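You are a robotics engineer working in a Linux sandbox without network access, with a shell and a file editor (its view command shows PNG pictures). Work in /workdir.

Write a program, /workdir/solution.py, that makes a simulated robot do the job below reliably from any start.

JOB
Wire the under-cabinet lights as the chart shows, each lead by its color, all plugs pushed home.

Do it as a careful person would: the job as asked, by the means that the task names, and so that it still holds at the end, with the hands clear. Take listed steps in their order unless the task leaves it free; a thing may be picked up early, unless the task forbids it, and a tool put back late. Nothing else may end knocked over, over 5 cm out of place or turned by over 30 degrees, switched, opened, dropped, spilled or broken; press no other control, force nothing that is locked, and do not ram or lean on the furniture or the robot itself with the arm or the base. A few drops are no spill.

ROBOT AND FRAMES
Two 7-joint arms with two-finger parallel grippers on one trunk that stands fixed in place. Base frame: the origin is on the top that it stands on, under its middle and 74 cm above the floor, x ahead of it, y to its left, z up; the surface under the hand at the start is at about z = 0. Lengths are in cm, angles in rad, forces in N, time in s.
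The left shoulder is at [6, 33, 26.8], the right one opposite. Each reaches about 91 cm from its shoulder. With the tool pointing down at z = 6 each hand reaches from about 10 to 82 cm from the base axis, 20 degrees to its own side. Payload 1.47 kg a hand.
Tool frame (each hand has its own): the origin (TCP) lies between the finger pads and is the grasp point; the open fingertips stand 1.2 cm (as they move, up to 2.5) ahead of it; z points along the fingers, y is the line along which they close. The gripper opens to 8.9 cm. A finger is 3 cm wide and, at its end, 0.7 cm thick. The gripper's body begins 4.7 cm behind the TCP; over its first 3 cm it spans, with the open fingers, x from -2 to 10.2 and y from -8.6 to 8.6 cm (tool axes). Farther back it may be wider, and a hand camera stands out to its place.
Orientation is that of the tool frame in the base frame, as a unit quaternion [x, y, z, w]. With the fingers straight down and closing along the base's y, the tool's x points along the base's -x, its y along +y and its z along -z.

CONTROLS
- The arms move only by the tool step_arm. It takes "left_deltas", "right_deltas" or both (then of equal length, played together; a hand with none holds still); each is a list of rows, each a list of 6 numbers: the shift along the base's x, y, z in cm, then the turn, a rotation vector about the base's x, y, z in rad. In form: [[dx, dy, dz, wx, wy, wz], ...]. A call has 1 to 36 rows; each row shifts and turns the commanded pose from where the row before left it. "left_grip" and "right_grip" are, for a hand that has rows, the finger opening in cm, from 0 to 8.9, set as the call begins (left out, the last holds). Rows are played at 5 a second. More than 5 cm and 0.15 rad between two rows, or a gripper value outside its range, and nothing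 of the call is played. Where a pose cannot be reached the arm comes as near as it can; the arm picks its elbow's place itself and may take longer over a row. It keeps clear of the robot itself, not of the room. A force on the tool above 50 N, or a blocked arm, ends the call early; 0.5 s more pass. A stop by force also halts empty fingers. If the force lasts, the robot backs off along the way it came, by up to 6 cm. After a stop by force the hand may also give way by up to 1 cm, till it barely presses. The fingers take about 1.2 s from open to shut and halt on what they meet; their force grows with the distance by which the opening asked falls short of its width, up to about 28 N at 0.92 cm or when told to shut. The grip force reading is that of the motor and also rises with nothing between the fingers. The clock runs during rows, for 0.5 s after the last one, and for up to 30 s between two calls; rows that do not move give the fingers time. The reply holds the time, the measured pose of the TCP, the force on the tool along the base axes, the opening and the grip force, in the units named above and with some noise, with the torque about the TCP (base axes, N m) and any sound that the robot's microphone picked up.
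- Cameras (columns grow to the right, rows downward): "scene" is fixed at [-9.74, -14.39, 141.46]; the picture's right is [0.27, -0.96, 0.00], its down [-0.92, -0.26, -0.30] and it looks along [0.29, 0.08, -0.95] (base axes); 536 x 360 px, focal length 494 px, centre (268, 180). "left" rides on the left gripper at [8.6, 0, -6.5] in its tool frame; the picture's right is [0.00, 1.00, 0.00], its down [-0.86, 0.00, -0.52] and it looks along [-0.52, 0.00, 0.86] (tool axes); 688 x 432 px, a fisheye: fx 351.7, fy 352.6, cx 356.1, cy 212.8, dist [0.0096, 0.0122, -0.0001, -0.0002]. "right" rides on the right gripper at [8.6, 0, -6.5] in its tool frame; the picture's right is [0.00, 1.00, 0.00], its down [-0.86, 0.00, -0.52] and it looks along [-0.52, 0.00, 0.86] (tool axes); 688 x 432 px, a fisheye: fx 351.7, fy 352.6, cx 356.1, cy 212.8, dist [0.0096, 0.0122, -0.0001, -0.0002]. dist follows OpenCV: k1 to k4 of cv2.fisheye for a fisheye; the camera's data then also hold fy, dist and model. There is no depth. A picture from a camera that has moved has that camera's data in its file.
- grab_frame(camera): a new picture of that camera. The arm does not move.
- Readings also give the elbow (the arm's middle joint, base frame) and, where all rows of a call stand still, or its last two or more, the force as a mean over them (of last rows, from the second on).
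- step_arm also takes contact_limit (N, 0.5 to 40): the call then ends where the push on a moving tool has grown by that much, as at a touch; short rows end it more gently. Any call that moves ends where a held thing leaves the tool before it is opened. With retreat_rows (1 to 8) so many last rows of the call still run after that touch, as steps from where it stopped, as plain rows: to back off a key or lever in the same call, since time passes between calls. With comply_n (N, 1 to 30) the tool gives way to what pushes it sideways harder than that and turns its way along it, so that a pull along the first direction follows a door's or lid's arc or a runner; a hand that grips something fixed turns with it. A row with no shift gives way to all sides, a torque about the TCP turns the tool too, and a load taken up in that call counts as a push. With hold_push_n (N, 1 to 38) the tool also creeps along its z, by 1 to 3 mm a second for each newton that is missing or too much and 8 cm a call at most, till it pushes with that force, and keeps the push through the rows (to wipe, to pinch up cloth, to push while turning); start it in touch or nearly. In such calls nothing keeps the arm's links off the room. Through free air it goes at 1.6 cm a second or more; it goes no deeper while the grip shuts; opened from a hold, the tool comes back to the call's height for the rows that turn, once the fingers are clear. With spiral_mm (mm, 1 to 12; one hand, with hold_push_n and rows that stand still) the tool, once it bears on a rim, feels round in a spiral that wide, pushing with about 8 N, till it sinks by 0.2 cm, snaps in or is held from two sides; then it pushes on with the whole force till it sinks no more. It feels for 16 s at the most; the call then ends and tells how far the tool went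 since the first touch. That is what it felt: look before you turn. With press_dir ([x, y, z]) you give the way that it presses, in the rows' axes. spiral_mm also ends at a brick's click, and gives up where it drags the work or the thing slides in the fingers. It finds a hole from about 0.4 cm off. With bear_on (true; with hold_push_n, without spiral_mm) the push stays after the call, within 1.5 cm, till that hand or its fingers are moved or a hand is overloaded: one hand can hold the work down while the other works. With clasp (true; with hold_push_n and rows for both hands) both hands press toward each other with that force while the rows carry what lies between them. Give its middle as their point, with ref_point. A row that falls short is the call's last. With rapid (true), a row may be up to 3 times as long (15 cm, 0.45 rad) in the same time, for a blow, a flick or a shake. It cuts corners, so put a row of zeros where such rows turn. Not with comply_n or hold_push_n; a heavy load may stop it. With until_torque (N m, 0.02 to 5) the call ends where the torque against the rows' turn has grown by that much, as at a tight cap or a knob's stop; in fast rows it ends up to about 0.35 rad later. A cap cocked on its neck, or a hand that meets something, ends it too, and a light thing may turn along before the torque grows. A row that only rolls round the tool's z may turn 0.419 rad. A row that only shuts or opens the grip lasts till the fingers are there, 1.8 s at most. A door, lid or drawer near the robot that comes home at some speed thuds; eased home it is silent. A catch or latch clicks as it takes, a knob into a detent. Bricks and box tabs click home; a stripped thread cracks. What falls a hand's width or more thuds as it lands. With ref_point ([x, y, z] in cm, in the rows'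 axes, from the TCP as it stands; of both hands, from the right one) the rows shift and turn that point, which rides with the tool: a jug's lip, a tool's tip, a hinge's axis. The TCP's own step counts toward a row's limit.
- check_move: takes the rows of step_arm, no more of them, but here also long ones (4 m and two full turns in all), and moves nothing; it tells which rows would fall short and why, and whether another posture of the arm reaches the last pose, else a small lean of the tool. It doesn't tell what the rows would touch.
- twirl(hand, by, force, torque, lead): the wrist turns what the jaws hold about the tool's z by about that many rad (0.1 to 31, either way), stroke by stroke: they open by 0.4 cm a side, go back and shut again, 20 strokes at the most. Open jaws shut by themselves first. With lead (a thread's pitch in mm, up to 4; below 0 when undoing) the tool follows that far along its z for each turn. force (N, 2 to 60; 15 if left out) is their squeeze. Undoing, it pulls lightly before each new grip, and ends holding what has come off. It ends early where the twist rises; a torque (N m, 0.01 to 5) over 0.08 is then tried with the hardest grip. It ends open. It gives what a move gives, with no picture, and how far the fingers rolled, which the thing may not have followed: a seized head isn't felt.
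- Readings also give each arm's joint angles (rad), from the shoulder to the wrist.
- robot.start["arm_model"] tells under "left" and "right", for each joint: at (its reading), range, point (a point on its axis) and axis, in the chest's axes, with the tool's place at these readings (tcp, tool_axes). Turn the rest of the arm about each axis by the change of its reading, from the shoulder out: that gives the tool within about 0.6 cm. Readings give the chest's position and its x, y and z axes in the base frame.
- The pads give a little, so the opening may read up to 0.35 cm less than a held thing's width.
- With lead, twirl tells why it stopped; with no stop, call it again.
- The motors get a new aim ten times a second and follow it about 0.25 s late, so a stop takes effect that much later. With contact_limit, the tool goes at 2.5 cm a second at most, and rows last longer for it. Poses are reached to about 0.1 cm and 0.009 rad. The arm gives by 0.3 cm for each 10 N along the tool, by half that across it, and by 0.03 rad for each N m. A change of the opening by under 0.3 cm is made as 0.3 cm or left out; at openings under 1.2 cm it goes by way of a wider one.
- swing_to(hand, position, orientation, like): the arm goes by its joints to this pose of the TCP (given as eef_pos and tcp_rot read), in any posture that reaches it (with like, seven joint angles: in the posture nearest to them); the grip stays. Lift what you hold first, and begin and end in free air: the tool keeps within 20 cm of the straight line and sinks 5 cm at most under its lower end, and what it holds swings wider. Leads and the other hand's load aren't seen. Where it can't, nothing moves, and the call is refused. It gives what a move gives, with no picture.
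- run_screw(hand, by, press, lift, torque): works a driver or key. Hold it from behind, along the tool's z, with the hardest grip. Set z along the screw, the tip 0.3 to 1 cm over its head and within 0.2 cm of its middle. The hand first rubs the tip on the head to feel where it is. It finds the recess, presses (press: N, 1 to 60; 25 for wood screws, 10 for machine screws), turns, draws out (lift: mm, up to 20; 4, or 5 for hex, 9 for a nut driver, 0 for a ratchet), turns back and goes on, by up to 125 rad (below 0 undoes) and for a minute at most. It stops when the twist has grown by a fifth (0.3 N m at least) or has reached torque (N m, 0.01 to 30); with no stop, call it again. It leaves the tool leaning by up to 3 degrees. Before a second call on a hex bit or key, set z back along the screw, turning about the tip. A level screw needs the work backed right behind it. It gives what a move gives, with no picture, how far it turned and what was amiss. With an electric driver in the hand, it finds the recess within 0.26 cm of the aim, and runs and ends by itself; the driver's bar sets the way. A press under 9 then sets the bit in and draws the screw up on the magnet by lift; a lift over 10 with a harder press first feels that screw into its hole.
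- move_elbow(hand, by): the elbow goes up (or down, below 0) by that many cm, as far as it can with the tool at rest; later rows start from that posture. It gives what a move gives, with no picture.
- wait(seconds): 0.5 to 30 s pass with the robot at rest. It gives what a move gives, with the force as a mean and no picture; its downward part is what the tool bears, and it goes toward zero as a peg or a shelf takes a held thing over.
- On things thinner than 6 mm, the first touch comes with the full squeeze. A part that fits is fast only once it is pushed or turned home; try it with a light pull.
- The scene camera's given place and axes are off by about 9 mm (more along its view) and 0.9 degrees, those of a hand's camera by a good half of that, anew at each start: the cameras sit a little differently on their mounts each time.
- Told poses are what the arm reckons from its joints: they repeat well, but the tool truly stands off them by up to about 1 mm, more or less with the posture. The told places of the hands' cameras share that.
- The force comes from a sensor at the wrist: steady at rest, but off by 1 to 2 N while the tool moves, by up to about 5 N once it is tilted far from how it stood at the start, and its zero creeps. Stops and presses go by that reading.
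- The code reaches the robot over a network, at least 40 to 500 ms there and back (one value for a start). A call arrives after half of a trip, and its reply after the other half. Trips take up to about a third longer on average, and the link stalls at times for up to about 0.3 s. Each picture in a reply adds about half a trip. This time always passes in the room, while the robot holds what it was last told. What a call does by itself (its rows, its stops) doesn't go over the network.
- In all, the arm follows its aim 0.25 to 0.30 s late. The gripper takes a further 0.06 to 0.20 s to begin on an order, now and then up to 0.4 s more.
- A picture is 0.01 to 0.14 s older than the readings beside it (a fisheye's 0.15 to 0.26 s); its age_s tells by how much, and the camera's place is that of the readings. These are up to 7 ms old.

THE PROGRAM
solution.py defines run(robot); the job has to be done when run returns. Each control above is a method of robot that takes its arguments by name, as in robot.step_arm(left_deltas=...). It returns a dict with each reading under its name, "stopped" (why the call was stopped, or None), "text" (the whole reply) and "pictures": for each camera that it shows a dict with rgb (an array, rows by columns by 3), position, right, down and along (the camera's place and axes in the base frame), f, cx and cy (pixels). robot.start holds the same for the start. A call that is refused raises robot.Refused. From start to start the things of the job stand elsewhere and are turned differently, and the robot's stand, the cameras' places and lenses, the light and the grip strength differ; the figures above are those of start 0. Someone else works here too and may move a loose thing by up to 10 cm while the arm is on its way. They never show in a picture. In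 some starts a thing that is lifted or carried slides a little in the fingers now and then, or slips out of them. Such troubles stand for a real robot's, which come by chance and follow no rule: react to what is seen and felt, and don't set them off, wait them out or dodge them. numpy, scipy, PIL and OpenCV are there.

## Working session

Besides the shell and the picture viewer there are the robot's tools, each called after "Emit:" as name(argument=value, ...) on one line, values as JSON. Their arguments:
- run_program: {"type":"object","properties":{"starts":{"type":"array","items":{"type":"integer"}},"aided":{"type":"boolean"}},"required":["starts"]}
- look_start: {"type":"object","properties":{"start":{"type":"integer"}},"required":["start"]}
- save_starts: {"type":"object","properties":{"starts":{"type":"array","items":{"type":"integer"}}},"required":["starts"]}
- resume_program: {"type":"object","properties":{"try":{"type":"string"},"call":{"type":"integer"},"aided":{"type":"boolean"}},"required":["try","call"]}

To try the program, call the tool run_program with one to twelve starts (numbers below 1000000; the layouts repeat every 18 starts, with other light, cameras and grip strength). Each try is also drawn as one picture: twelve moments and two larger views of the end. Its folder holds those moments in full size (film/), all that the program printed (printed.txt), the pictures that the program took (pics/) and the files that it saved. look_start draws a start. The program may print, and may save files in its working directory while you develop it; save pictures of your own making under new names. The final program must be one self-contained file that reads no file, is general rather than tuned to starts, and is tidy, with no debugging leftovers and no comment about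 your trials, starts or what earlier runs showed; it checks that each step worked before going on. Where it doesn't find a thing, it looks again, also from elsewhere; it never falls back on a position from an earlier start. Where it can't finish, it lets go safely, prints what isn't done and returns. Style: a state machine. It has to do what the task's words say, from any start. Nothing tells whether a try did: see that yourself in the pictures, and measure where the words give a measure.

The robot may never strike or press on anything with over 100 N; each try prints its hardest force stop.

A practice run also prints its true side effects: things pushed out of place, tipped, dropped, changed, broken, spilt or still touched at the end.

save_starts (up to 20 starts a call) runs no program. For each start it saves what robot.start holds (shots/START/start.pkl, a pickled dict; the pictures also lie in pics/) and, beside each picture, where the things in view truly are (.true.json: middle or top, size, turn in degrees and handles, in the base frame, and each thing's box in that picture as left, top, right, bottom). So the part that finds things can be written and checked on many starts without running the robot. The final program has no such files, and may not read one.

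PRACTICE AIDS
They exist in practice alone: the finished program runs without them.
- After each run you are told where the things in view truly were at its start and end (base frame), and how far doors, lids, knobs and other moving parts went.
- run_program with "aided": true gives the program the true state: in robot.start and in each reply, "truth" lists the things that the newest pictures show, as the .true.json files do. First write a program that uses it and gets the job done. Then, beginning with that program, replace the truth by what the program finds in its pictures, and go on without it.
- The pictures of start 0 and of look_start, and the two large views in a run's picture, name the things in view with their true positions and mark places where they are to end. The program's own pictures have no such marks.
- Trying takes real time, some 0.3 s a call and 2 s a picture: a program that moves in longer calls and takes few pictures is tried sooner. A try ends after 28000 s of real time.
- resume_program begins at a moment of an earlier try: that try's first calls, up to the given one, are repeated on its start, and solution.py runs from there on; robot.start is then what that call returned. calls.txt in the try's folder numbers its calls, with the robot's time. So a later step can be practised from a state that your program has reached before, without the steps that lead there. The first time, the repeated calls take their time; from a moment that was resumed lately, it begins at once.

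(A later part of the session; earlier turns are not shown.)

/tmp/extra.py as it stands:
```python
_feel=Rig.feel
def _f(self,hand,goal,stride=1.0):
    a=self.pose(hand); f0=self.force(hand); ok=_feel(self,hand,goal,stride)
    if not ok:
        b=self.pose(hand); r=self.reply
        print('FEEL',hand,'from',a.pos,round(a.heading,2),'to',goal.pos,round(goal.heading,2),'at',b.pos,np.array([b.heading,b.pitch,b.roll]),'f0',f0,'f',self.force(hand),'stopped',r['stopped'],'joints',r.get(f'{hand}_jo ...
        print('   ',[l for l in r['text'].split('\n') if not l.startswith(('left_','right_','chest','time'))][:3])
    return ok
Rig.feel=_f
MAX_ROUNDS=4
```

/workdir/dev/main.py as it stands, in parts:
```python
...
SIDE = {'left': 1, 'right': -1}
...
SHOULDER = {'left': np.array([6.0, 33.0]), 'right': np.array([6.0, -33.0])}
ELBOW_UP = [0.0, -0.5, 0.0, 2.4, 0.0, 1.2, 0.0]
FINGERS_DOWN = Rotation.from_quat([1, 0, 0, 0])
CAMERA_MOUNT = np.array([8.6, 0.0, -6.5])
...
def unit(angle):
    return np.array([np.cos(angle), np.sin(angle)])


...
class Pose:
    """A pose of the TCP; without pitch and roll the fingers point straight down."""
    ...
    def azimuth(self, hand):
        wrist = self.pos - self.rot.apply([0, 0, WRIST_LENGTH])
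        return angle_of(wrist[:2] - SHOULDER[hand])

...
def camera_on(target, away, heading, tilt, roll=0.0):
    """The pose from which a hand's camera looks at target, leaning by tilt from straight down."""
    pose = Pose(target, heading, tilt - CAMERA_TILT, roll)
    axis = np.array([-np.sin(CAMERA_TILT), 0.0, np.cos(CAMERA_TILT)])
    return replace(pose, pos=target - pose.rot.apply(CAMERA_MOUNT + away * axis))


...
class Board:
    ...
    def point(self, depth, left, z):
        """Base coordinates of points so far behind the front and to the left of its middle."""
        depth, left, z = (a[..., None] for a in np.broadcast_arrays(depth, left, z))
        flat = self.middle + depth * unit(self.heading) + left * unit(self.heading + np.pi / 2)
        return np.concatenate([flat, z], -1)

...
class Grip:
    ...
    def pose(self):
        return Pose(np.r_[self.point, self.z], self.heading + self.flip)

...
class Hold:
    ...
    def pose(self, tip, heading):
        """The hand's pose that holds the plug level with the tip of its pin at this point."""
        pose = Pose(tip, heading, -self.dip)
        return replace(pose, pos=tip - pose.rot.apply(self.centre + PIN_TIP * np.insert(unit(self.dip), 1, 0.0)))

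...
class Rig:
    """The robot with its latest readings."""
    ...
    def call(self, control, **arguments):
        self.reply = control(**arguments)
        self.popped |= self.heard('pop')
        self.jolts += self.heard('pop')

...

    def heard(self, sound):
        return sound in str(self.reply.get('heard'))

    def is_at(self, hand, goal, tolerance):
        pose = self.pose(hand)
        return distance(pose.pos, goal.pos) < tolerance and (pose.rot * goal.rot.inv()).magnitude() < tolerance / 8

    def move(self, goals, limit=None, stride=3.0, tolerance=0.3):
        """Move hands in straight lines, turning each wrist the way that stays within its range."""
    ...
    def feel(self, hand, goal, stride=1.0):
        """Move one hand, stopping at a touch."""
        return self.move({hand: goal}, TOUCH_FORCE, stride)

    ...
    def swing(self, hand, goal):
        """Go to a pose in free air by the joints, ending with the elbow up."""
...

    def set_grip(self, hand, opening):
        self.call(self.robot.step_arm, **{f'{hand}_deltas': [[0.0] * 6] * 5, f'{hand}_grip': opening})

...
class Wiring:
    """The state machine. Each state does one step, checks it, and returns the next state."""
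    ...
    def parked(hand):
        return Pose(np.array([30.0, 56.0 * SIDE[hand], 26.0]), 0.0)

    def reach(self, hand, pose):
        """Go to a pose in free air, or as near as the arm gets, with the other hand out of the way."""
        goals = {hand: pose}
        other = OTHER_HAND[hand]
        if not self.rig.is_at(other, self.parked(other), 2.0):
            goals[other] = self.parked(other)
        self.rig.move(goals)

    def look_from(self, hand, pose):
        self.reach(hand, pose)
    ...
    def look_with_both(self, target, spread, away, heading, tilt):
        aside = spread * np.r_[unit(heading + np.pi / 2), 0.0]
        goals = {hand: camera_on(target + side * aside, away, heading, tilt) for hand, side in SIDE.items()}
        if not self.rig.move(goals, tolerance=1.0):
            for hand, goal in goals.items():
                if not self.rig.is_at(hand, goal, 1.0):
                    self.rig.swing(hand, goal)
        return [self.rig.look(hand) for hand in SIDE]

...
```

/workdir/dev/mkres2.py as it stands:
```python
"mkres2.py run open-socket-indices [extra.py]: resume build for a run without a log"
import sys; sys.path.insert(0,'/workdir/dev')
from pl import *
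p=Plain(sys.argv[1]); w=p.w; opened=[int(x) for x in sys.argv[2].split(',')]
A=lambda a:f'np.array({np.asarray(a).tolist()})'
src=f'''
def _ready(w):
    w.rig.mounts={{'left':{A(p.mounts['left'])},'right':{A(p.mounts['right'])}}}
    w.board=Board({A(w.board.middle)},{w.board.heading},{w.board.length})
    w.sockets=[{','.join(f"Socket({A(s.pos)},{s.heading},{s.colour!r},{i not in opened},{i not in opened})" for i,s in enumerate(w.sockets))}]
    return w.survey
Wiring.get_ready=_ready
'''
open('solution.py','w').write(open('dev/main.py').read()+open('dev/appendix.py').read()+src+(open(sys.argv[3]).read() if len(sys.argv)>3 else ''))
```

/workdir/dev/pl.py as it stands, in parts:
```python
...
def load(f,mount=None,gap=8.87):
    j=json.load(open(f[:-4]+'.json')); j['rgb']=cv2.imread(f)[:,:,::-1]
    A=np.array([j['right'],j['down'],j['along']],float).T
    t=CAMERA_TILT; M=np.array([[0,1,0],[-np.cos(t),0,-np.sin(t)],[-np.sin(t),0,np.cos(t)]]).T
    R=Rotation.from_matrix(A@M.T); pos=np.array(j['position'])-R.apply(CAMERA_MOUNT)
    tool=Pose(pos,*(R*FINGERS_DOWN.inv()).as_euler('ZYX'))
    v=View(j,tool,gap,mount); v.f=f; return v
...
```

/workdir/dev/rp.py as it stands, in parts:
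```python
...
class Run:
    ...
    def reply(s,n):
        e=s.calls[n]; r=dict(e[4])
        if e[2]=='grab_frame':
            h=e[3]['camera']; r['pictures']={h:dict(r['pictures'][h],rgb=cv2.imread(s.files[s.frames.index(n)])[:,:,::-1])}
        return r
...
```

Emit:
resume_program(try="033_start48112", call=209, aided=true)

```text
start 48112: the program ran to its end; ended at 662 s after 79 calls; force stops 0; side effects: none; picture: runs/034_start48112/film.png
truly, at the start (base frame, cm): yellow lead middle [12.0, 14.3, 0.3]; yellow plug middle [22.8, 19.1, 0.6], turned -81.0 degrees; yellow plug middle [23.8, 13.2, 0.7], turned -81.0 degrees; black lead middle [26.2, 13.3, 0.3]; black plug middle [37.2, 17.4, 0.6], turned -84.0 degrees; black plug middle [37.8, 11.5, 0.6], turned -84.0 degrees; red lead middle [23.7, -0.7, 0.3]; red plug middle [35.4, -2.5, 0.6], turned -113.0 degrees; red plug middle [33.0, -8.0, 0.6], turned -113.0 degrees; blue lead middle [23.1, -18.0, 0.3]; blue plug middle [34.3, -21.8, 0.6], turned -123.0 degrees; blue plug middle [31.0, -26.8, 0.6], turned -123.0 degrees; green lead middle [17.3, -42.7, 0.3]; green plug middle [26.6, -35.5, 0.6], turned -67.0 degrees; green plug middle [28.9, -41.0, 0.6], turned -67.0 degrees; wiring chart middle [71.8, -6.7, 13.3], turned -90.0 degrees
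truly, at the end (base frame, cm): yellow lead middle [27.4, 2.0, 0.9]; yellow plug middle [35.3, 8.8, 0.6], turned -85.0 degrees; yellow plug middle [41.0, 0.1, 3.1], turned -89.0 degrees; black lead middle [29.9, 9.2, 1.7]; black plug middle [41.1, 14.5, 3.3], turned -90.0 degrees; black plug middle [41.1, 4.3, 3.2], turned -90.0 degrees; red lead middle [29.9, -13.3, 1.6]; red plug middle [41.1, -8.3, 3.3], turned -90.0 degrees; red plug middle [41.1, -18.0, 3.2], turned -90.0 degrees; blue lead middle [31.1, -15.7, 2.1]; blue plug middle [41.1, -4.2, 3.2], turned -86.0 degrees; blue plug middle [41.1, -26.9, 3.3], turned -90.0 degrees; green lead middle [27.4, -44.2, 1.0]; green plug middle [27.2, -32.9, 0.6], turned -31.0 degrees; green plug middle [41.1, -40.5, 3.3], turned -90.0 degrees
right hand): the force on the tool changed by as much as was asked; the commanded pose now lies on the row's line, as far along as the tool got joints [-1.496, -0.518, 2.292, 2.224, 0.658, 0.653, 0.34] elbow [8.59, -15.2, 50.5]
    ["right joints allow a turn about the tool's z of: [2.967, -3.84]", "stopped in row 1 (right hand): the force on the tool changed by as much as was asked; the commanded pose now lies on the row's line, as far along as the tool got"]
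FEEL right from [39.17  0.19  2.83] -0.02 to [39.17  0.19  6.5 ] -0.02 at [39.16  0.2   2.86] [-0.02 -0.    0.01] f0 [-0.7  2.1  0.7] f [1.1 4.2 0.1] stopped stopped in row 1 (right hand): the force on the tool changed by as much as was asked; the commanded pose now lies on the row's line, as far along as the tool got joints [-1.497, -0.522, 2.288, 2.217, 0.656, 0.667, 0.342] elbow [8.59, -15.2, 50.5]
    ["right joints allow a turn about the tool's z of: [2.967, -3.84]", "stopped in row 1 (right hand): the force on the tool changed by as much as was asked; the commanded pose now lies on the row's line, as far along as the tool got"]
FEEL left from [36.31  0.02  7.98] 0.01 to [36.72  0.07  5.83] 0.0 at [36.52  0.07  6.18] [ 0.    0.02 -0.  ] f0 [ 0.5 -0.3 -0.6] f [ 0.5 -0.5  1.1] stopped stopped in row 4 (left hand): the force on the tool changed by as much as was asked; the commanded pose now lies on the row's line, as far along as the tool got joints [0.23, 0.26, 0.585, 2.3, -0.209, 0.648, 0.972] elbow [16.79, 27.51, 54.01]
    ["left joints allow a turn about the tool's z of: [4.538, -2.269]", "stopped in row 4 (left hand): the force on the tool changed by as much as was asked; the commanded pose now lies on the row's line, as far along as the tool got"]
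FEEL left from [36.41  0.18  7.94] 0.0 to [36.9   0.07  5.43] 0.0 at [36.81 -0.03  5.69] [-0. -0.  0.] f0 [ 0.4  0.  -0.6] f [0.2 0.2 0.7] stopped stopped in row 5 (left hand): the force on the tool changed by as much as was asked; the commanded pose now lies on the row's line, as far along as the tool got joints [0.166, 0.29, 0.649, 2.299, -0.304, 0.634, 1.044] elbow [17.69, 27.8, 53.7]
    ["left joints allow a turn about the tool's z of: [4.712, -2.094]", "stopped in row 5 (left hand): the force on the tool changed by as much as was asked; the commanded pose now lies on the row's line, as far along as the tool got"]
Not done: yellow in socket 4, green in socket 9; the plugs that are left could not be found or taken.
 SagcD Sag SagcPD SagcPD S.
```

```bash
cd /workdir && cp dev/main.py solution.py; cut -c1-420 runs/034_start48112/printed.txt | grep -v '^    \[' | sed 's/the force on the tool changed by as much as was asked; the commanded pose now lies on the row.s line, as far along as the tool got/FORCE/'; python - <<'EOF'
import pickle,numpy as np
np.set_printoptions(precision=2,suppress=True,linewidth=220)
L=pickle.load(open('/workdir/runs/034_start48112/log.pkl','rb'))
for e in L[:42]:
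    if e[0]=='state': print('==',e[1],'->',e[4]); continue
    if e[0]!='call' or e[2]!='step_arm': continue
    q=e[4]; kw=e[3]; h='right' if 'right_deltas' in kw else 'left'
    d=np.array(kw[f'{h}_deltas'])
    print(e[1],h,len(d),d.sum(0),kw.get('contact_limit'),kw.get(f'{h}_grip'),q[f'{h}_eef_pos'],q[f'{h}_contact_force'],q.get(f'{h}_joint angles'),(q['stopped'] or '')[:40])
EOF
```

```text
FEEL right from [39.2   0.16  2.77] -0.02 to [39.2   0.16  8.  ] -0.02 at [39.18  0.19  2.84] [-0.02 -0.01  0.01] f0 [0.4 3.  0.2] f [-0.4  2.5  0.5] stopped stopped in row 1 (right hand): FORCE joints [-1.501, -0.518, 2.293, 2.22, 0.654, 0.658, 0.346] elbow [8.67, -15.2, 50.5]
FEEL right from [39.18  0.19  2.84] -0.02 to [36.85  0.19  2.84] -0.02 at [39.17  0.19  2.83] [-0.02 -0.01  0.01] f0 [-2.   2.7  1.7] f [-0.7  2.1  0.7] stopped stopped in row 1 (right hand): FORCE joints [-1.496, -0.518, 2.292, 2.224, 0.658, 0.653, 0.34] elbow [8.59, -15.2, 50.5]
FEEL right from [39.17  0.19  2.83] -0.02 to [39.17  0.19  6.5 ] -0.02 at [39.16  0.2   2.86] [-0.02 -0.    0.01] f0 [-0.7  2.1  0.7] f [1.1 4.2 0.1] stopped stopped in row 1 (right hand): FORCE joints [-1.497, -0.522, 2.288, 2.217, 0.656, 0.667, 0.342] elbow [8.59, -15.2, 50.5]
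FEEL left from [36.31  0.02  7.98] 0.01 to [36.72  0.07  5.83] 0.0 at [36.52  0.07  6.18] [ 0.    0.02 -0.  ] f0 [ 0.5 -0.3 -0.6] f [ 0.5 -0.5  1.1] stopped stopped in row 4 (left hand): FORCE joints [0.23, 0.26, 0.585, 2.3, -0.209, 0.648, 0.972] elbow [16.79, 27.51, 54.01]
FEEL left from [36.41  0.18  7.94] 0.0 to [36.9   0.07  5.43] 0.0 at [36.81 -0.03  5.69] [-0. -0.  0.] f0 [ 0.4  0.  -0.6] f [0.2 0.2 0.7] stopped stopped in row 5 (left hand): FORCE joints [0.166, 0.29, 0.649, 2.299, -0.304, 0.634, 1.044] elbow [17.69, 27.8, 53.7]
Not done: yellow in socket 4, green in socket 9; the plugs that are left could not be found or taken.
 SagcD Sag SagcPD SagcPD S.
1 right 13 [ 2.28 30.45 -3.04 -0.   -0.2  -0.  ] None None [32.29, -25.53, 22.95] [-0.2, 0.0, 0.1] [-1.967, 1.148, 2.508, 2.733, -0.733, 1.368, 0.958] 
== survey -> approach
4 right 18 [  4.82  24.72 -12.85  -0.     0.2   -0.  ] None None [37.1, -0.76, 10.18] [-0.2, 0.3, 0.2] [-1.232, -0.267, 2.021, 2.288, 0.347, 0.764, 0.548] 
6 right 3 [-1.61  1.23 -0.08  0.    0.    0.03] None None [35.49, 0.46, 10.08] [0.2, 0.2, 0.1] [-1.187, -0.258, 2.023, 2.297, 0.339, 0.757, 0.567] 
== approach -> grasp
8 right 5 [0. 0. 0. 0. 0. 0.] None 2.2 [35.49, 0.46, 10.08] [0.1, 0.3, -0.2] [-1.187, -0.258, 2.023, 2.297, 0.339, 0.757, 0.567] 
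9 right 8 [ 3.77 -0.42 -3.58  0.    0.   -0.06] 5.0 None [39.31, 0.05, 6.43] [0.2, 0.3, 0.0] [-1.414, -0.45, 2.178, 2.21, 0.555, 0.745, 0.421] 
10 right 3 [-0.05 -0.01  0.07  0.   -0.    0.01] 5.0 None [39.25, 0.06, 6.54] [-0.1, 0.1, 0.1] [-1.41, -0.447, 2.175, 2.211, 0.55, 0.747, 0.415] 
11 right 12 [ 0.01 -0.02 -3.84  0.   -0.   -0.  ] 5.0 None [39.23, -0.02, 2.77] [0.0, 0.2, 0.1] [-1.506, -0.517, 2.297, 2.222, 0.653, 0.658, 0.346] 
12 right 5 [0. 0. 0. 0. 0. 0.] None 0.0 [39.2, 0.16, 2.77] [0.4, 3.0, 0.2] [-1.508, -0.518, 2.299, 2.218, 0.653, 0.66, 0.344] 
== grasp -> carry
13 right 8 [0.   0.   5.23 0.   0.   0.  ] 5.0 None [39.18, 0.19, 2.84] [-0.4, 2.5, 0.5] [-1.501, -0.518, 2.293, 2.22, 0.654, 0.658, 0.346] stopped in row 1 (right hand): the force
14 right 3 [ 0.02 -0.03 -0.07  0.    0.    0.  ] 5.0 None [39.18, 0.19, 2.84] [-2.0, 2.7, 1.7] [-1.501, -0.517, 2.293, 2.22, 0.654, 0.656, 0.344] 
== carry -> put_down
15 right 5 [-2.33 -0.    0.    0.   -0.   -0.  ] 5.0 None [39.17, 0.19, 2.83] [-0.7, 2.1, 0.7] [-1.496, -0.518, 2.292, 2.224, 0.658, 0.653, 0.34] stopped in row 1 (right hand): the force
16 right 6 [0.   0.   3.67 0.   0.   0.  ] 5.0 None [39.16, 0.2, 2.86] [1.1, 4.2, 0.1] [-1.497, -0.522, 2.288, 2.217, 0.656, 0.667, 0.342] stopped in row 1 (right hand): the force
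17 right 3 [ 0.01 -0.01 -0.03  0.   -0.   -0.  ] 5.0 None [39.16, 0.19, 2.86] [0.0, 4.8, 0.1] [-1.497, -0.52, 2.288, 2.217, 0.658, 0.665, 0.34] 
18 right 3 [ 0.    0.   -0.06  0.    0.    0.  ] 5.0 None [39.16, 0.2, 2.85] [-1.4, 4.0, 1.3] [-1.496, -0.52, 2.288, 2.22, 0.658, 0.66, 0.34] 
19 right 5 [0. 0. 0. 0. 0. 0.] None 2.3899999999999997 [39.16, 0.2, 2.84] [-0.1, 0.4, 0.1] [-1.494, -0.52, 2.288, 2.22, 0.658, 0.66, 0.34] 
20 right 5 [0.  0.  2.5 0.  0.  0. ] 5.0 None [39.2, -0.05, 5.28] [0.0, 0.1, -0.1] [-1.438, -0.468, 2.21, 2.222, 0.592, 0.712, 0.387] 
21 right 5 [0. 0. 0. 0. 0. 0.] None 4.5 [39.16, -0.01, 5.25] [-1.3, 2.3, -0.4] [-1.438, -0.468, 2.211, 2.222, 0.593, 0.712, 0.387] 
22 right 8 [0.   0.   5.75 0.   0.   0.  ] 5.0 None [39.21, 0.01, 10.97] [-0.5, 0.3, 0.1] [-1.307, -0.333, 2.054, 2.203, 0.412, 0.82, 0.511] 
== put_down -> survey
23 right 18 [ -6.93 -25.59  12.05  -0.01  -0.2    0.03] None None [32.3, -25.66, 22.94] [-0.2, 0.4, -0.3] [-1.941, 1.173, 2.496, 2.733, -0.759, 1.393, 0.979] 
== survey -> approach
26 right 18 [  4.81  24.8  -12.84   0.     0.2   -0.  ] None None [37.11, -0.8, 10.17] [-0.2, 0.1, 0.2] [-0.353, 0.298, 1.173, 2.285, -0.398, 0.777, 1.096] 
28 right 3 [-1.63  1.15  0.33 -0.    0.    0.03] None None [35.5, 0.32, 10.53] [-0.1, 0.3, 0.0] [-0.344, 0.279, 1.208, 2.295, -0.375, 0.778, 1.087] 
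== approach -> grasp
30 right 5 [0. 0. 0. 0. 0. 0.] None 1.8 [35.5, 0.32, 10.53] [-0.2, 0.3, -0.3] [-0.344, 0.281, 1.208, 2.295, -0.375, 0.778, 1.087] 
31 right 7 [ 2.4  -0.23 -4.03 -0.   -0.   -0.  ] 5.0 None [37.85, 0.05, 6.45] [0.0, 0.5, 0.0] [-0.188, 0.428, 1.002, 2.251, -0.548, 0.728, 1.169] 
32 right 3 [ 0.05  0.04  0.05 -0.   -0.    0.  ] 5.0 None [37.95, 0.08, 6.53] [-0.1, 0.3, 0.0] [-0.188, 0.428, 1.002, 2.248, -0.546, 0.731, 1.166] 
33 right 12 [-0.05  0.01 -3.83 -0.   -0.    0.  ] 5.0 None [37.95, 0.14, 2.74] [-0.2, 0.3, 0.2] [-0.08, 0.513, 0.874, 2.239, -0.661, 0.672, 1.246] 
34 right 5 [0. 0. 0. 0. 0. 0.] None 0.0 [37.96, 0.14, 2.73] [0.6, 0.6, 0.1] [-0.079, 0.515, 0.874, 2.239, -0.663, 0.672, 1.246] 
35 right 5 [0. 0. 0. 0. 0. 0.] None 1.91 [37.96, 0.14, 2.73] [-0.3, 0.2, 0.1] [-0.079, 0.515, 0.874, 2.239, -0.663, 0.672, 1.246] 
```

```bash
cd /workdir && sed -i 's/MAX_ROUNDS=4/MAX_ROUNDS=3/' /tmp/extra.py && python dev/mkres2.py 033_start48112 0,8 /tmp/extra.py; python -c "import solution"
```

```text
(no output)
```

Emit:
resume_program(try="033_start48112", call=209, aided=true)

```text
start 48112: the program ran to its end; ended at 580 s after 44 calls; force stops 0; side effects: none; picture: runs/035_start48112/film.png
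truly, at the start (base frame, cm): yellow lead middle [12.0, 14.3, 0.3]; yellow plug middle [22.8, 19.1, 0.6], turned -81.0 degrees; yellow plug middle [23.8, 13.2, 0.7], turned -81.0 degrees; black lead middle [26.2, 13.3, 0.3]; black plug middle [37.2, 17.4, 0.6], turned -84.0 degrees; black plug middle [37.8, 11.5, 0.6], turned -84.0 degrees; red lead middle [23.7, -0.7, 0.3]; red plug middle [35.4, -2.5, 0.6], turned -113.0 degrees; red plug middle [33.0, -8.0, 0.6], turned -113.0 degrees; blue lead middle [23.1, -18.0, 0.3]; blue plug middle [34.3, -21.8, 0.6], turned -123.0 degrees; blue plug middle [31.0, -26.8, 0.6], turned -123.0 degrees; green lead middle [17.3, -42.7, 0.3]; green plug middle [26.6, -35.5, 0.6], turned -67.0 degrees; green plug middle [28.9, -41.0, 0.6], turned -67.0 degrees; wiring chart middle [71.8, -6.7, 13.3], turned -90.0 degrees
truly, at the end (base frame, cm): yellow lead middle [31.4, 12.3, 2.1]; yellow plug middle [41.1, 24.5, 3.3], turned -90.0 degrees; yellow plug middle [41.1, 0.1, 3.2], turned -91.0 degrees; black lead middle [30.0, 9.9, 1.6]; black plug middle [41.1, 14.5, 3.3], turned -90.0 degrees; black plug middle [41.1, 4.3, 3.2], turned -90.0 degrees; red lead middle [29.9, -13.3, 1.6]; red plug middle [41.1, -8.3, 3.3], turned -90.0 degrees; red plug middle [41.1, -18.0, 3.2], turned -90.0 degrees; blue lead middle [31.1, -15.5, 2.1]; blue plug middle [41.1, -4.1, 3.3], turned -90.0 degrees; blue plug middle [41.1, -26.9, 3.3], turned -90.0 degrees; green lead middle [27.4, -44.2, 1.0]; green plug middle [27.2, -32.9, 0.6], turned -31.0 degrees; green plug middle [41.1, -40.5, 3.3], turned -90.0 degrees; bumper holder middle [17.0, 77.2, 0.8], turned 0.0 degrees
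FEEL right from [ 26.56 -34.1   12.15] 0.93 to [ 27.89 -31.98   6.5 ] 1.02 at [ 26.95 -33.49  10.42] [ 0.96 -0.02 -0.  ] f0 [0.2 0.4 0.1] f [-0.4  0.2  0.2] stopped None joints [-1.932, 2.011, 1.976, 2.941, -1.264, 2.065, 0.037] elbow [0.81, -60.3, 16.21]
    ["right hand out of reach, approached as far as the arm can: row 3 (row 3: the arm would meet the robot's body; short by 0.8 cm and 0.017 rad)", "right joints allow a turn about the tool's z of: [0.0, -2.967]"]
FEEL right from [ 26.11 -35.05  10.94] 1.03 to [ 28.21 -31.38   6.85] 1.02 at [ 26.21 -35.01  10.84] [ 1.03 -0.01 -0.  ] f0 [0.  0.4 0. ] f [0.  0.2 0. ] stopped None joints [-1.979, 2.059, 2.011, 2.946, -1.239, 2.126, -0.079] elbow [-0.31, -59.62, 14.99]
    ["right hand out of reach, approached as far as the arm can: row 1 (row 1: the arm would meet the robot's body; short by 0.9 cm and 0.0 rad)", "right joints allow a turn about the tool's z of: [0.0, -2.967]"]
Not done: green in socket 9; the plugs that are left could not be found or taken.
 Sag SagcP Sag S.
```

```bash
cd /workdir && cp dev/main.py solution.py && cat > dev/elb.py <<'EOF'
import pickle,os,numpy as np,re
from collections import Counter
np.set_printoptions(precision=1,suppress=True,linewidth=220)
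ds=[d for d in sorted(os.listdir('/workdir/runs')) if '020'<=d[:3]<='028' and os.path.exists(f'/workdir/runs/{d}/log.pkl')]
low={}; short=Counter(); ex=[]; byst={}
for d in ds:
    L=pickle.load(open(f'/workdir/runs/{d}/log.pkl','rb')); cur=[]; m=99
    for e in L:
        if e[0]=='call': cur.append(e)
        elif e[0]=='state':
            for c in cur:
                q=c[4]
                for h in ('left','right'):
                    if f'{h}_elbow' in q and f'{h}_deltas' in c[3]:
                        z=q[f'{h}_elbow'][2]; m=min(m,z); byst.setdefault(e[1],[]).append(z)
                t=q.get('text','')
                if 'out of reach' in t:
                    why='body' if 'body' in t else 'other'
                    h='left' if 'left hand out of reach' in t else 'right'
                    short[(e[1],why)]+=1
                    if e[1] not in('calibrate_cameras','locate_sockets','study_chart','locate_board'): ex.append((d,c[1],e[1],h,np.array(q[f'{h}_eef_pos']),np.array(q[f'{h}_elbow']),re.findall(r'\(row \d+: ([^)]*)\)',t)[-1:]))
            cur=[]
    low[d]=m
print(len(ds),'runs; lowest elbow',np.sort(list(low.values())))
for s,z in byst.items(): print(s,len(z),np.percentile(z,[0,1,5,25,50]))
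print(short)
for x in ex[:40]: print(*x)
EOF
python dev/elb.py
```

```text
59 runs; lowest elbow [20.6 23.5 24.3 25.  25.2 25.3 25.6 25.8 25.9 26.1 26.8 27.  27.8 28.  28.1 29.6 30.4 31.4 32.  32.  32.2 32.6 32.8 32.9 33.  33.2 33.4 33.9 35.9 36.1 36.1 36.7 36.8 36.9 38.  38.2 38.9 39.  39.  39.2 39.3 39.5 40.
 40.2 40.3 40.7 40.9 41.1 41.2 41.5 41.5 41.7 41.9 42.  42.6 42.9 43.7 44.5 44.6]
get_ready 114 [46.2 48.3 50.  54.2 55.3]
locate_board 114 [44.5 44.5 44.5 44.6 44.7]
calibrate_cameras 912 [31.4 40.8 47.4 53.5 55.1]
study_chart 79 [49.5 49.7 50.  55.1 55.9]
locate_sockets 558 [36.3 36.8 42.2 54.6 55.1]
survey 1756 [27.5 36.5 41.5 45.1 47.6]
approach 1534 [24.1 25.9 32.6 50.5 54. ]
grasp 3850 [20.6 32.  42.1 51.4 54.3]
carry 1598 [24.  37.7 44.6 52.5 54.9]
push_home 4188 [23.9 36.3 42.9 52.1 55.1]
pull_clear 126 [24.8 32.9 40.1 50.7 54.3]
put_down 1306 [24.3 29.6 42.  50.8 54. ]
inspect 218 [38.3 39.8 43.5 49.8 53.1]
finish 118 [25.3 25.5 28.1 42.2 53.7]
press 4023 [27.  32.9 36.3 51.3 55.5]
map_cords 804 [25.  25.4 33.6 42.  46.7]
Counter({('put_down', 'body'): 3, ('put_down', 'other'): 2, ('grasp', 'body'): 1, ('pull_clear', 'body'): 1})
023_start239 91 grasp right [ 22.2 -15.8   4.9] [ 22.2 -57.2  20.6] ["the arm would meet the robot's body; short by 0.4 cm and 0.0 rad"]
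023_start241 142 put_down left [ 16.2 -21.1   6.5] [18.  16.9 48.7] ['the arm would meet the other arm; short by 0.9 cm and 0.017 rad']
023_start246 185 put_down left [0.5 8.6 5.7] [-5.9 42.7 52.3] ["the arm would meet the robot's body; short by 0.4 cm and 0.0 rad"]
024_start245 72 pull_clear left [28.9 26.   2.6] [ 7.2 62.1 32.9] ["the arm would meet the robot's body; short by 0.7 cm and 0.0 rad"]
024_start245 75 put_down left [28.4 26.2  6.5] [ 6.5 62.7 29.3] ["the arm would meet the robot's body; short by 0.7 cm and 0.052 rad"]
028_start323 235 put_down right [11.1 22.8  6.6] [ 18.6 -15.3  47.1] ['the arm would meet the other arm; short by 0.8 cm and 0.122 rad']
028_start343 139 put_down right [ 2.6 11.8  3.2] [-19.2 -22.7  38.9] ["the arm would meet the robot's body; short by 0.3 cm and 0.0 rad"]
```

```bash
cd /workdir && python - <<'EOF'
p='dev/main.py'; s=open(p).read()
def rep(a,b):
    global s
    assert s.count(a)==1,(a,s.count(a))
    s=s.replace(a,b)
rep("""from collections import Counter
""","""from collections import Counter
from contextlib import suppress
""")
rep("""FINGERS_DOWN = Rotation""","""ELBOW_Z = (38.0, 50.0)      # an elbow below the first height may bring the arm against the trunk; the second is good
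FINGERS_DOWN = Rotation""")
rep("""    def set_grip(self, hand, opening):
""","""    def raise_elbow(self, hand):
        \"\"\"Bring the elbow up again if it has sunk, with the tool at rest.\"\"\"
        z = self.reply[f'{hand}_elbow'][2]
        if z < ELBOW_Z[0]:
            with suppress(self.robot.Refused):
                self.call(self.robot.move_elbow, hand=hand, by=ELBOW_Z[1] - z)

    def set_grip(self, hand, opening):
""")
rep("""            goals[other] = self.parked(other)
        self.rig.move(goals)
""","""            goals[other] = self.parked(other)
        self.rig.move(goals)
        self.rig.raise_elbow(hand)
""")
open(p,'w').write(s)
EOF
cat >> /tmp/extra.py <<'EOF'
_re=Rig.raise_elbow
def _r(self,hand):
    a=self.reply; _re(self,hand); b=self.reply
    if a is not b:
        print('ELBOW',hand,a[f'{hand}_eef_pos'],b[f'{hand}_eef_pos'],a[f'{hand}_elbow'],b[f'{hand}_elbow'],round(b['time_s']-a['time_s'],1),b['stopped'],b[f'{hand}_joint angles'],[l for l in b['text'].split('\n') if not l.startswith(('left_','right_','chest','time'))][:2])
Rig.raise_elbow=_r
EOF
python dev/mkres2.py 033_start48112 0,8 /tmp/extra.py; python -c "import solution"; awk 'length>120' dev/main.py
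```

```text
(no output)
```

Emit:
resume_program(try="033_start48112", call=209, aided=true)

```text
start 48112: the program ran to its end; ended at 579 s after 45 calls; force stops 0; side effects: none; picture: runs/036_start48112/film.png
truly, at the start (base frame, cm): yellow lead middle [12.0, 14.3, 0.3]; yellow plug middle [22.8, 19.1, 0.6], turned -81.0 degrees; yellow plug middle [23.8, 13.2, 0.7], turned -81.0 degrees; black lead middle [26.2, 13.3, 0.3]; black plug middle [37.2, 17.4, 0.6], turned -84.0 degrees; black plug middle [37.8, 11.5, 0.6], turned -84.0 degrees; red lead middle [23.7, -0.7, 0.3]; red plug middle [35.4, -2.5, 0.6], turned -113.0 degrees; red plug middle [33.0, -8.0, 0.6], turned -113.0 degrees; blue lead middle [23.1, -18.0, 0.3]; blue plug middle [34.3, -21.8, 0.6], turned -123.0 degrees; blue plug middle [31.0, -26.8, 0.6], turned -123.0 degrees; green lead middle [17.3, -42.7, 0.3]; green plug middle [26.6, -35.5, 0.6], turned -67.0 degrees; green plug middle [28.9, -41.0, 0.6], turned -67.0 degrees; wiring chart middle [71.8, -6.7, 13.3], turned -90.0 degrees
truly, at the end (base frame, cm): yellow lead middle [31.4, 12.3, 2.1]; yellow plug middle [41.1, 24.5, 3.3], turned -90.0 degrees; yellow plug middle [41.1, 0.1, 3.2], turned -91.0 degrees; black lead middle [30.0, 9.8, 1.6]; black plug middle [41.1, 14.5, 3.3], turned -90.0 degrees; black plug middle [41.1, 4.3, 3.2], turned -90.0 degrees; red lead middle [29.9, -13.3, 1.6]; red plug middle [41.1, -8.3, 3.3], turned -90.0 degrees; red plug middle [41.1, -18.0, 3.2], turned -90.0 degrees; blue lead middle [31.1, -15.5, 2.1]; blue plug middle [41.1, -4.1, 3.3], turned -90.0 degrees; blue plug middle [41.1, -26.9, 3.3], turned -90.0 degrees; green lead middle [27.4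, -44.2, 1.0]; green plug middle [27.2, -32.9, 0.6], turned -31.0 degrees; green plug middle [41.1, -40.5, 3.3], turned -90.0 degrees; bumper holder middle [17.0, 77.2, 0.8], turned 0.0 degrees
ELBOW right [26.6, -34.16, 12.09] [26.6, -34.15, 12.11] [-7.51, -59.38, 29.31] [-7.51, -59.38, 29.31] 1.1 None [-2.196, 1.578, 2.112, 2.964, -1.031, 1.642, -0.14] ['right hand out of reach, approached as far as the arm can: row 1']
FEEL right from [ 26.6  -34.15  12.11] 0.93 to [ 27.89 -31.91   6.5 ] 1.02 at [ 26.98 -33.41  10.44] [ 0.96 -0.02  0.  ] f0 [0.2 0.4 0. ] f [ 0.3  0.1 -0.2] stopped None joints [-1.936, 2.016, 1.974, 2.941, -1.264, 2.063, 0.035] elbow [0.79, -60.31, 16.11]
    ["right hand out of reach, approached as far as the arm can: row 3 (row 3: the arm would meet the robot's body; short by 0.8 cm and 0.017 rad)", "right joints allow a turn about the tool's z of: [0.0, -2.967]"]
ELBOW right [26.31, -34.44, 11.91] [26.3, -34.44, 11.9] [-4.3, -60.7, 23.19] [-4.28, -60.69, 23.3] 1.0 None [-2.082, 1.778, 2.072, 2.95, -1.115, 1.854, -0.04] ['right hand out of reach, approached as far as the arm can: row 1']
FEEL right from [ 26.31 -34.44  11.9 ] 0.92 to [ 28.23 -31.43   6.85] 1.02 at [ 26.85 -33.51  10.37] [ 0.95 -0.01 -0.  ] f0 [0.  0.3 0. ] f [-0.1  0.2 -0.1] stopped None joints [-1.925, 2.033, 1.976, 2.943, -1.267, 2.087, 0.047] elbow [1.09, -60.09, 15.6]
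    ["right hand out of reach, approached as far as the arm can: row 3 (row 3: the arm would meet the robot's body; short by 0.8 cm and 0.017 rad)", "right joints allow a turn about the tool's z of: [0.0, -2.967]"]
Not done: green in socket 9; the plugs that are left could not be found or taken.
 Sag SagcP Sag S.
```

```bash
cd /workdir && cat > /tmp/extra2.py <<'EOF'
def _exp(w):
    rig=w.rig; h='right'
    def show(tag):
        r=rig.reply
        print(tag,r['time_s'],r[f'{h}_eef_pos'],'elbow',r[f'{h}_elbow'],'J',r[f'{h}_joint angles'],[l[:150] for l in r['text'].split('\n') if 'reach' in l or 'stopped' in l][:1])
    def ov():
        t=w.board.point(-14,0.0,0.0); aside=17*np.r_[unit(w.board.heading+np.pi/2),0]
        goals={k:camera_on(t+s*aside,33,w.board.heading,0.34) for k,s in SIDE.items()}
        rig.move(goals); return goals[h]
    def down():
        rig.move({h:Pose(np.array([26.6,-34.16,12.09]),0.93),'left':w.parked('left')}); show('  hover')
        rig.feel(h,Pose(np.array([27.89,-31.98,6.5]),1.02)); show('  6.5')
        rig.feel(h,Pose(np.array([26.6,-34.16,12.09]),0.93))
    show('start'); g=ov(); show('overview')
    rig.call(rig.robot.move_elbow,hand=h,by=10.0); show('raised'); down()
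    g=ov(); show('overview')
    rig.call(rig.robot.move_elbow,hand=h,by=20.0); show('raised20'); down()
    g=ov(); show('overview')
    rig.swing(h,g); show('swung'); down()
    g=ov(); show('overview'); down()
    g=ov(); show('overview'); down()
    return None
Wiring.survey=_exp
EOF
python dev/mkres2.py 033_start48112 0,8 /tmp/extra2.py; python -c "import solution"
```

```text
(no output)
```

Emit:
resume_program(try="033_start48112", call=209, aided=true)

```text
start 48112: the program ran to its end; ended at 568 s after 23 calls; force stops 0; side effects: none; picture: runs/037_start48112/film.png
truly, at the start (base frame, cm): yellow lead middle [12.0, 14.3, 0.3]; yellow plug middle [22.8, 19.1, 0.6], turned -81.0 degrees; yellow plug middle [23.8, 13.2, 0.7], turned -81.0 degrees; black lead middle [26.2, 13.3, 0.3]; black plug middle [37.2, 17.4, 0.6], turned -84.0 degrees; black plug middle [37.8, 11.5, 0.6], turned -84.0 degrees; red lead middle [23.7, -0.7, 0.3]; red plug middle [35.4, -2.5, 0.6], turned -113.0 degrees; red plug middle [33.0, -8.0, 0.6], turned -113.0 degrees; blue lead middle [23.1, -18.0, 0.3]; blue plug middle [34.3, -21.8, 0.6], turned -123.0 degrees; blue plug middle [31.0, -26.8, 0.6], turned -123.0 degrees; green lead middle [17.3, -42.7, 0.3]; green plug middle [26.6, -35.5, 0.6], turned -67.0 degrees; green plug middle [28.9, -41.0, 0.6], turned -67.0 degrees; wiring chart middle [71.8, -6.7, 13.3], turned -90.0 degrees
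truly, at the end (base frame, cm): yellow lead middle [25.4, 3.5, 1.0]; yellow plug middle [23.6, 19.1, 0.6], turned -15.0 degrees; yellow plug middle [41.1, 0.1, 3.3], turned -90.0 degrees; black lead middle [29.9, 9.2, 1.7]; black plug middle [41.1, 14.5, 3.3], turned -90.0 degrees; black plug middle [41.1, 4.3, 3.2], turned -90.0 degrees; red lead middle [29.9, -13.3, 1.6]; red plug middle [41.1, -8.3, 3.3], turned -90.0 degrees; red plug middle [41.1, -18.0, 3.2], turned -90.0 degrees; blue lead middle [31.1, -15.5, 2.1]; blue plug middle [41.1, -4.1, 3.3], turned -90.0 degrees; blue plug middle [41.1, -26.9, 3.3], turned -90.0 degrees; green lead middle [27.4, -44.2, 1.0]; green plug middle [27.2, -32.9, 0.6], turned -31.0 degrees; green plug middle [41.1, -40.5, 3.3], turned -90.0 degrees
start 482.1 [30.0, -56.03, 26.06] elbow [-9.21, -57.1, 35.51] J [-2.279, 1.379, 2.227, 2.297, -0.958, 1.895, 0.187] []
overview 485.3 [32.31, -25.52, 22.92] elbow [-0.71, -57.2, 42.8] J [-1.967, 1.145, 2.508, 2.731, -0.735, 1.368, 0.96] []
raised 487.2 [32.33, -25.55, 23.02] elbow [-2.21, -55.99, 43.78] J [-2.035, 1.107, 2.546, 2.738, -0.686, 1.323, 0.911] ['right hand out of reach, approached as far as the arm can: row 1']
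  hover 491.5 [26.54, -34.19, 12.1] elbow [-7.71, -59.0, 31.59] J [-2.21, 1.503, 2.135, 2.958, -1.0, 1.597, -0.152] []
  6.5 495.9 [27.8, -31.98, 6.48] elbow [-6.18, -42.08, 52.38] J [-2.691, 0.675, 2.566, 3.084, -0.546, 0.728, -0.614] []
overview 503.7 [32.28, -25.44, 22.96] elbow [-7.89, -49.11, 47.6] J [-2.368, 0.96, 2.777, 2.768, -0.438, 1.157, 0.679] []
raised20 504.7 [32.29, -25.51, 22.94] elbow [-9.18, -46.9, 48.29] J [-2.473, 0.934, 2.857, 2.775, -0.356, 1.126, 0.602] ['right hand out of reach, approached as far as the arm can: row 1']
  hover 509.0 [26.5, -34.16, 12.06] elbow [-11.9, -52.12, 41.0] J [-2.471, 1.192, 2.327, 3.004, -0.78, 1.288, -0.363] []
  6.5 512.9 [27.92, -32.0, 6.56] elbow [-6.0, -42.39, 52.4] J [-2.676, 0.677, 2.541, 3.075, -0.55, 0.737, -0.606] []
overview 520.7 [32.35, -25.47, 22.97] elbow [-7.6, -49.49, 47.51] J [-2.353, 0.965, 2.761, 2.768, -0.454, 1.161, 0.689] []
swung 524.8 [32.25, -25.64, 22.99] elbow [-13.0, -38.78, 48.89] J [0.302, -0.909, 0.016, 2.794, -0.054, 1.065, 0.333] []
  hover 529.1 [26.64, -34.06, 12.16] elbow [-13.79, -41.62, 47.3] J [0.307, -0.969, -0.438, 3.039, -0.407, 1.061, -0.677] []
  6.5 532.6 [27.92, -31.98, 6.42] elbow [-5.92, -40.5, 53.01] J [0.386, -0.644, -0.48, 3.086, -0.463, 0.698, -0.658] []
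overview 540.4 [32.36, -25.62, 22.97] elbow [-13.0, -38.57, 49.01] J [0.291, -0.906, 0.017, 2.793, -0.042, 1.061, 0.321] []
  hover 544.7 [26.61, -34.11, 12.17] elbow [-13.89, -41.78, 47.09] J [0.312, -0.979, -0.443, 3.044, -0.419, 1.065, -0.67] []
  6.5 548.2 [27.83, -32.08, 6.45] elbow [-6.09, -40.7, 52.91] J [0.393, -0.651, -0.501, 3.086, -0.468, 0.709, -0.665] []
overview 556.0 [32.37, -25.63, 23.01] elbow [-12.9, -38.71, 49.0] J [0.298, -0.904, 0.017, 2.793, -0.054, 1.063, 0.33] []
  hover 560.3 [26.59, -34.12, 12.16] elbow [-13.91, -41.51, 47.2] J [0.304, -0.972, -0.433, 3.042, -0.407, 1.063, -0.672] []
  6.5 563.9 [27.87, -32.02, 6.44] elbow [-6.11, -40.81, 52.8] J [0.398, -0.654, -0.504, 3.087, -0.482, 0.703, -0.649] []
Not done: yellow in socket 1, green in socket 9; None.
```

```bash
cd /workdir && cp dev/main_v031.py solution.py; cat runs/037_start48112/printed.txt
```

```text
start 482.1 [30.0, -56.03, 26.06] elbow [-9.21, -57.1, 35.51] J [-2.279, 1.379, 2.227, 2.297, -0.958, 1.895, 0.187] []
overview 485.3 [32.31, -25.52, 22.92] elbow [-0.71, -57.2, 42.8] J [-1.967, 1.145, 2.508, 2.731, -0.735, 1.368, 0.96] []
raised 487.2 [32.33, -25.55, 23.02] elbow [-2.21, -55.99, 43.78] J [-2.035, 1.107, 2.546, 2.738, -0.686, 1.323, 0.911] ['right hand out of reach, approached as far as the arm can: row 1']
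  hover 491.5 [26.54, -34.19, 12.1] elbow [-7.71, -59.0, 31.59] J [-2.21, 1.503, 2.135, 2.958, -1.0, 1.597, -0.152] []
  6.5 495.9 [27.8, -31.98, 6.48] elbow [-6.18, -42.08, 52.38] J [-2.691, 0.675, 2.566, 3.084, -0.546, 0.728, -0.614] []
overview 503.7 [32.28, -25.44, 22.96] elbow [-7.89, -49.11, 47.6] J [-2.368, 0.96, 2.777, 2.768, -0.438, 1.157, 0.679] []
raised20 504.7 [32.29, -25.51, 22.94] elbow [-9.18, -46.9, 48.29] J [-2.473, 0.934, 2.857, 2.775, -0.356, 1.126, 0.602] ['right hand out of reach, approached as far as the arm can: row 1']
  hover 509.0 [26.5, -34.16, 12.06] elbow [-11.9, -52.12, 41.0] J [-2.471, 1.192, 2.327, 3.004, -0.78, 1.288, -0.363] []
  6.5 512.9 [27.92, -32.0, 6.56] elbow [-6.0, -42.39, 52.4] J [-2.676, 0.677, 2.541, 3.075, -0.55, 0.737, -0.606] []
overview 520.7 [32.35, -25.47, 22.97] elbow [-7.6, -49.49, 47.51] J [-2.353, 0.965, 2.761, 2.768, -0.454, 1.161, 0.689] []
swung 524.8 [32.25, -25.64, 22.99] elbow [-13.0, -38.78, 48.89] J [0.302, -0.909, 0.016, 2.794, -0.054, 1.065, 0.333] []
  hover 529.1 [26.64, -34.06, 12.16] elbow [-13.79, -41.62, 47.3] J [0.307, -0.969, -0.438, 3.039, -0.407, 1.061, -0.677] []
  6.5 532.6 [27.92, -31.98, 6.42] elbow [-5.92, -40.5, 53.01] J [0.386, -0.644, -0.48, 3.086, -0.463, 0.698, -0.658] []
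overview 540.4 [32.36, -25.62, 22.97] elbow [-13.0, -38.57, 49.01] J [0.291, -0.906, 0.017, 2.793, -0.042, 1.061, 0.321] []
  hover 544.7 [26.61, -34.11, 12.17] elbow [-13.89, -41.78, 47.09] J [0.312, -0.979, -0.443, 3.044, -0.419, 1.065, -0.67] []
  6.5 548.2 [27.83, -32.08, 6.45] elbow [-6.09, -40.7, 52.91] J [0.393, -0.651, -0.501, 3.086, -0.468, 0.709, -0.665] []
overview 556.0 [32.37, -25.63, 23.01] elbow [-12.9, -38.71, 49.0] J [0.298, -0.904, 0.017, 2.793, -0.054, 1.063, 0.33] []
  hover 560.3 [26.59, -34.12, 12.16] elbow [-13.91, -41.51, 47.2] J [0.304, -0.972, -0.433, 3.042, -0.407, 1.063, -0.672] []
  6.5 563.9 [27.87, -32.02, 6.44] elbow [-6.11, -40.81, 52.8] J [0.398, -0.654, -0.504, 3.087, -0.482, 0.703, -0.649] []
Not done: yellow in socket 1, green in socket 9; None.
```

```bash
cd /workdir && cp dev/main_v031.py dev/main.py && cat > dev/elb2.py <<'EOF'
import sys; sys.path.insert(0,'/workdir/dev')
import pickle,os,numpy as np
from main import *
np.set_printoptions(precision=1,suppress=True,linewidth=220)
ds=[d for d in sorted(os.listdir('/workdir/runs')) if '020'<=d[:3]<='028' and os.path.exists(f'/workdir/runs/{d}/log.pkl')]
def lean(q,h):
    r=Rig.__new__(Rig); r.reply=q
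    return -SIDE[h]*-1*((np.array(q[f'{h}_elbow'][:2])-SHOULDER[h])@unit(r.pose(h).azimuth(h)+np.pi/2))
rows=[]; first={}; swings=0; board=[]
for d in ds:
    L=pickle.load(open(f'/workdir/runs/{d}/log.pkl','rb')); cur=[]; open_={}
    for e in L:
        if e[0]=='call': cur.append(e)
        elif e[0]=='state':
            if e[1]=='locate_board': board+=[lean(cur[0][4],h) for h in SIDE]
            if e[1]!='get_ready': swings+=sum(c[2]=='swing_to' for c in cur)
            if e[1] in('survey','inspect') and cur:
                for h in SIDE:
                    open_[h]=[d,h,lean(cur[0][4],h),99]; rows.append(open_[h])
            else:
                for c in cur:
                    for h in open_:
                        if f'{h}_deltas' in c[3] and e[1] not in('finish','map_cords'): open_[h][3]=min(open_[h][3],c[4][f'{h}_elbow'][2])
            cur=[]
A=np.array([r[2:] for r in rows]); print(len(A),'swings',swings,'board',np.percentile(board,[0,50,100]))
for lo in range(-24,28,4):
    m=(A[:,0]>=lo)&(A[:,0]<lo+4)
    if m.any(): print(lo,m.sum(),'lowest elbow after:',np.percentile(A[m,1],[0,5,25]))
for t in (8,10,12,15,18): print(t,len({(r[0],r[1]) for r in rows if abs(r[2])>t}),'hands of',2*len(ds))
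EOF
python dev/elb2.py
```

```text
1974 swings 0 board [-21.3 -20.9 -20.6]
-24 300 lowest elbow after: [33.2 41.9 49.2]
-20 420 lowest elbow after: [35.9 47.2 51.5]
-16 277 lowest elbow after: [36.1 46.7 52.5]
-12 209 lowest elbow after: [46.  50.5 53.3]
-8 172 lowest elbow after: [38.4 50.2 52.4]
-4 108 lowest elbow after: [45.4 49.6 51.4]
0 28 lowest elbow after: [41.3 41.5 47.5]
4 12 lowest elbow after: [35.2 36.1 40.7]
8 122 lowest elbow after: [20.6 32.4 38.6]
12 65 lowest elbow after: [28.7 32.  36.3]
16 97 lowest elbow after: [23.5 26.  32.6]
20 93 lowest elbow after: [25.2 25.7 30.5]
24 49 lowest elbow after: [24.3 25.8 29.7]
8 118 hands of 118
10 118 hands of 118
12 116 hands of 118
15 113 hands of 118
18 99 hands of 118
```

```bash
cd /workdir && python - <<'EOF'
p='dev/main.py'; s=open(p).read()
def rep(a,b):
    global s
    assert s.count(a)==1,(a,s.count(a))
    s=s.replace(a,b)
rep("""FINGERS_DOWN = Rotation""","""ELBOW_OUT = 14.0            # an elbow that leans out farther sinks as the hand goes down, and blocks the arm
FINGERS_DOWN = Rotation""")
rep("""    def heard(self, sound):
""","""    def elbow_out(self, hand):
        \"\"\"How far the elbow leans outwards from the upright plane through shoulder and wrist.\"\"\"
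        upper_arm = self.reply[f'{hand}_elbow'][:2] - SHOULDER[hand]
        return SIDE[hand] * upper_arm @ unit(self.pose(hand).azimuth(hand) + np.pi / 2)

    def heard(self, sound):
""")
rep("""        if not self.rig.move(goals, tolerance=1.0):
            for hand, goal in goals.items():
                if not self.rig.is_at(hand, goal, 1.0):
                    self.rig.swing(hand, goal)
""","""        self.rig.move(goals)
        for hand, goal in goals.items():
            if not self.rig.is_at(hand, goal, 1.0) or self.rig.elbow_out(hand) > ELBOW_OUT:
                self.rig.swing(hand, goal)
""")
open(p,'w').write(s)
EOF
diff dev/main_v031.py dev/main.py; awk 'length>120' dev/main.py
python - <<'EOF'
s=open('/tmp/extra.py').read().split('_re=Rig.raise_elbow')[0].replace('MAX_ROUNDS=3','')
s+='''
_sw=Rig.swing
def _s(self,hand,goal):
    a=self.elbow_out(hand); ok=_sw(self,hand,goal); print('SWING',hand,round(a,1),round(self.elbow_out(hand),1),ok,self.reply[f'{hand}_elbow']); return ok
Rig.swing=_s
'''
open('/tmp/extra.py','w').write(s)
EOF
python dev/mkres2.py 033_start48112 0,8 /tmp/extra.py; python -c "import solution"
```

```text
27a28
> ELBOW_OUT = 14.0            # an elbow that leans out farther sinks as the hand goes down, and blocks the arm
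328a330,334
>     def elbow_out(self, hand):
>         """How far the elbow leans outwards from the upright plane through shoulder and wrist."""
>         upper_arm = self.reply[f'{hand}_elbow'][:2] - SHOULDER[hand]
>         return SIDE[hand] * upper_arm @ unit(self.pose(hand).azimuth(hand) + np.pi / 2)
> 
1014,1017c1020,1023
<         if not self.rig.move(goals, tolerance=1.0):
<             for hand, goal in goals.items():
<                 if not self.rig.is_at(hand, goal, 1.0):
<                     self.rig.swing(hand, goal)
---
>         self.rig.move(goals)
>         for hand, goal in goals.items():
>             if not self.rig.is_at(hand, goal, 1.0) or self.rig.elbow_out(hand) > ELBOW_OUT:
>                 self.rig.swing(hand, goal)
```

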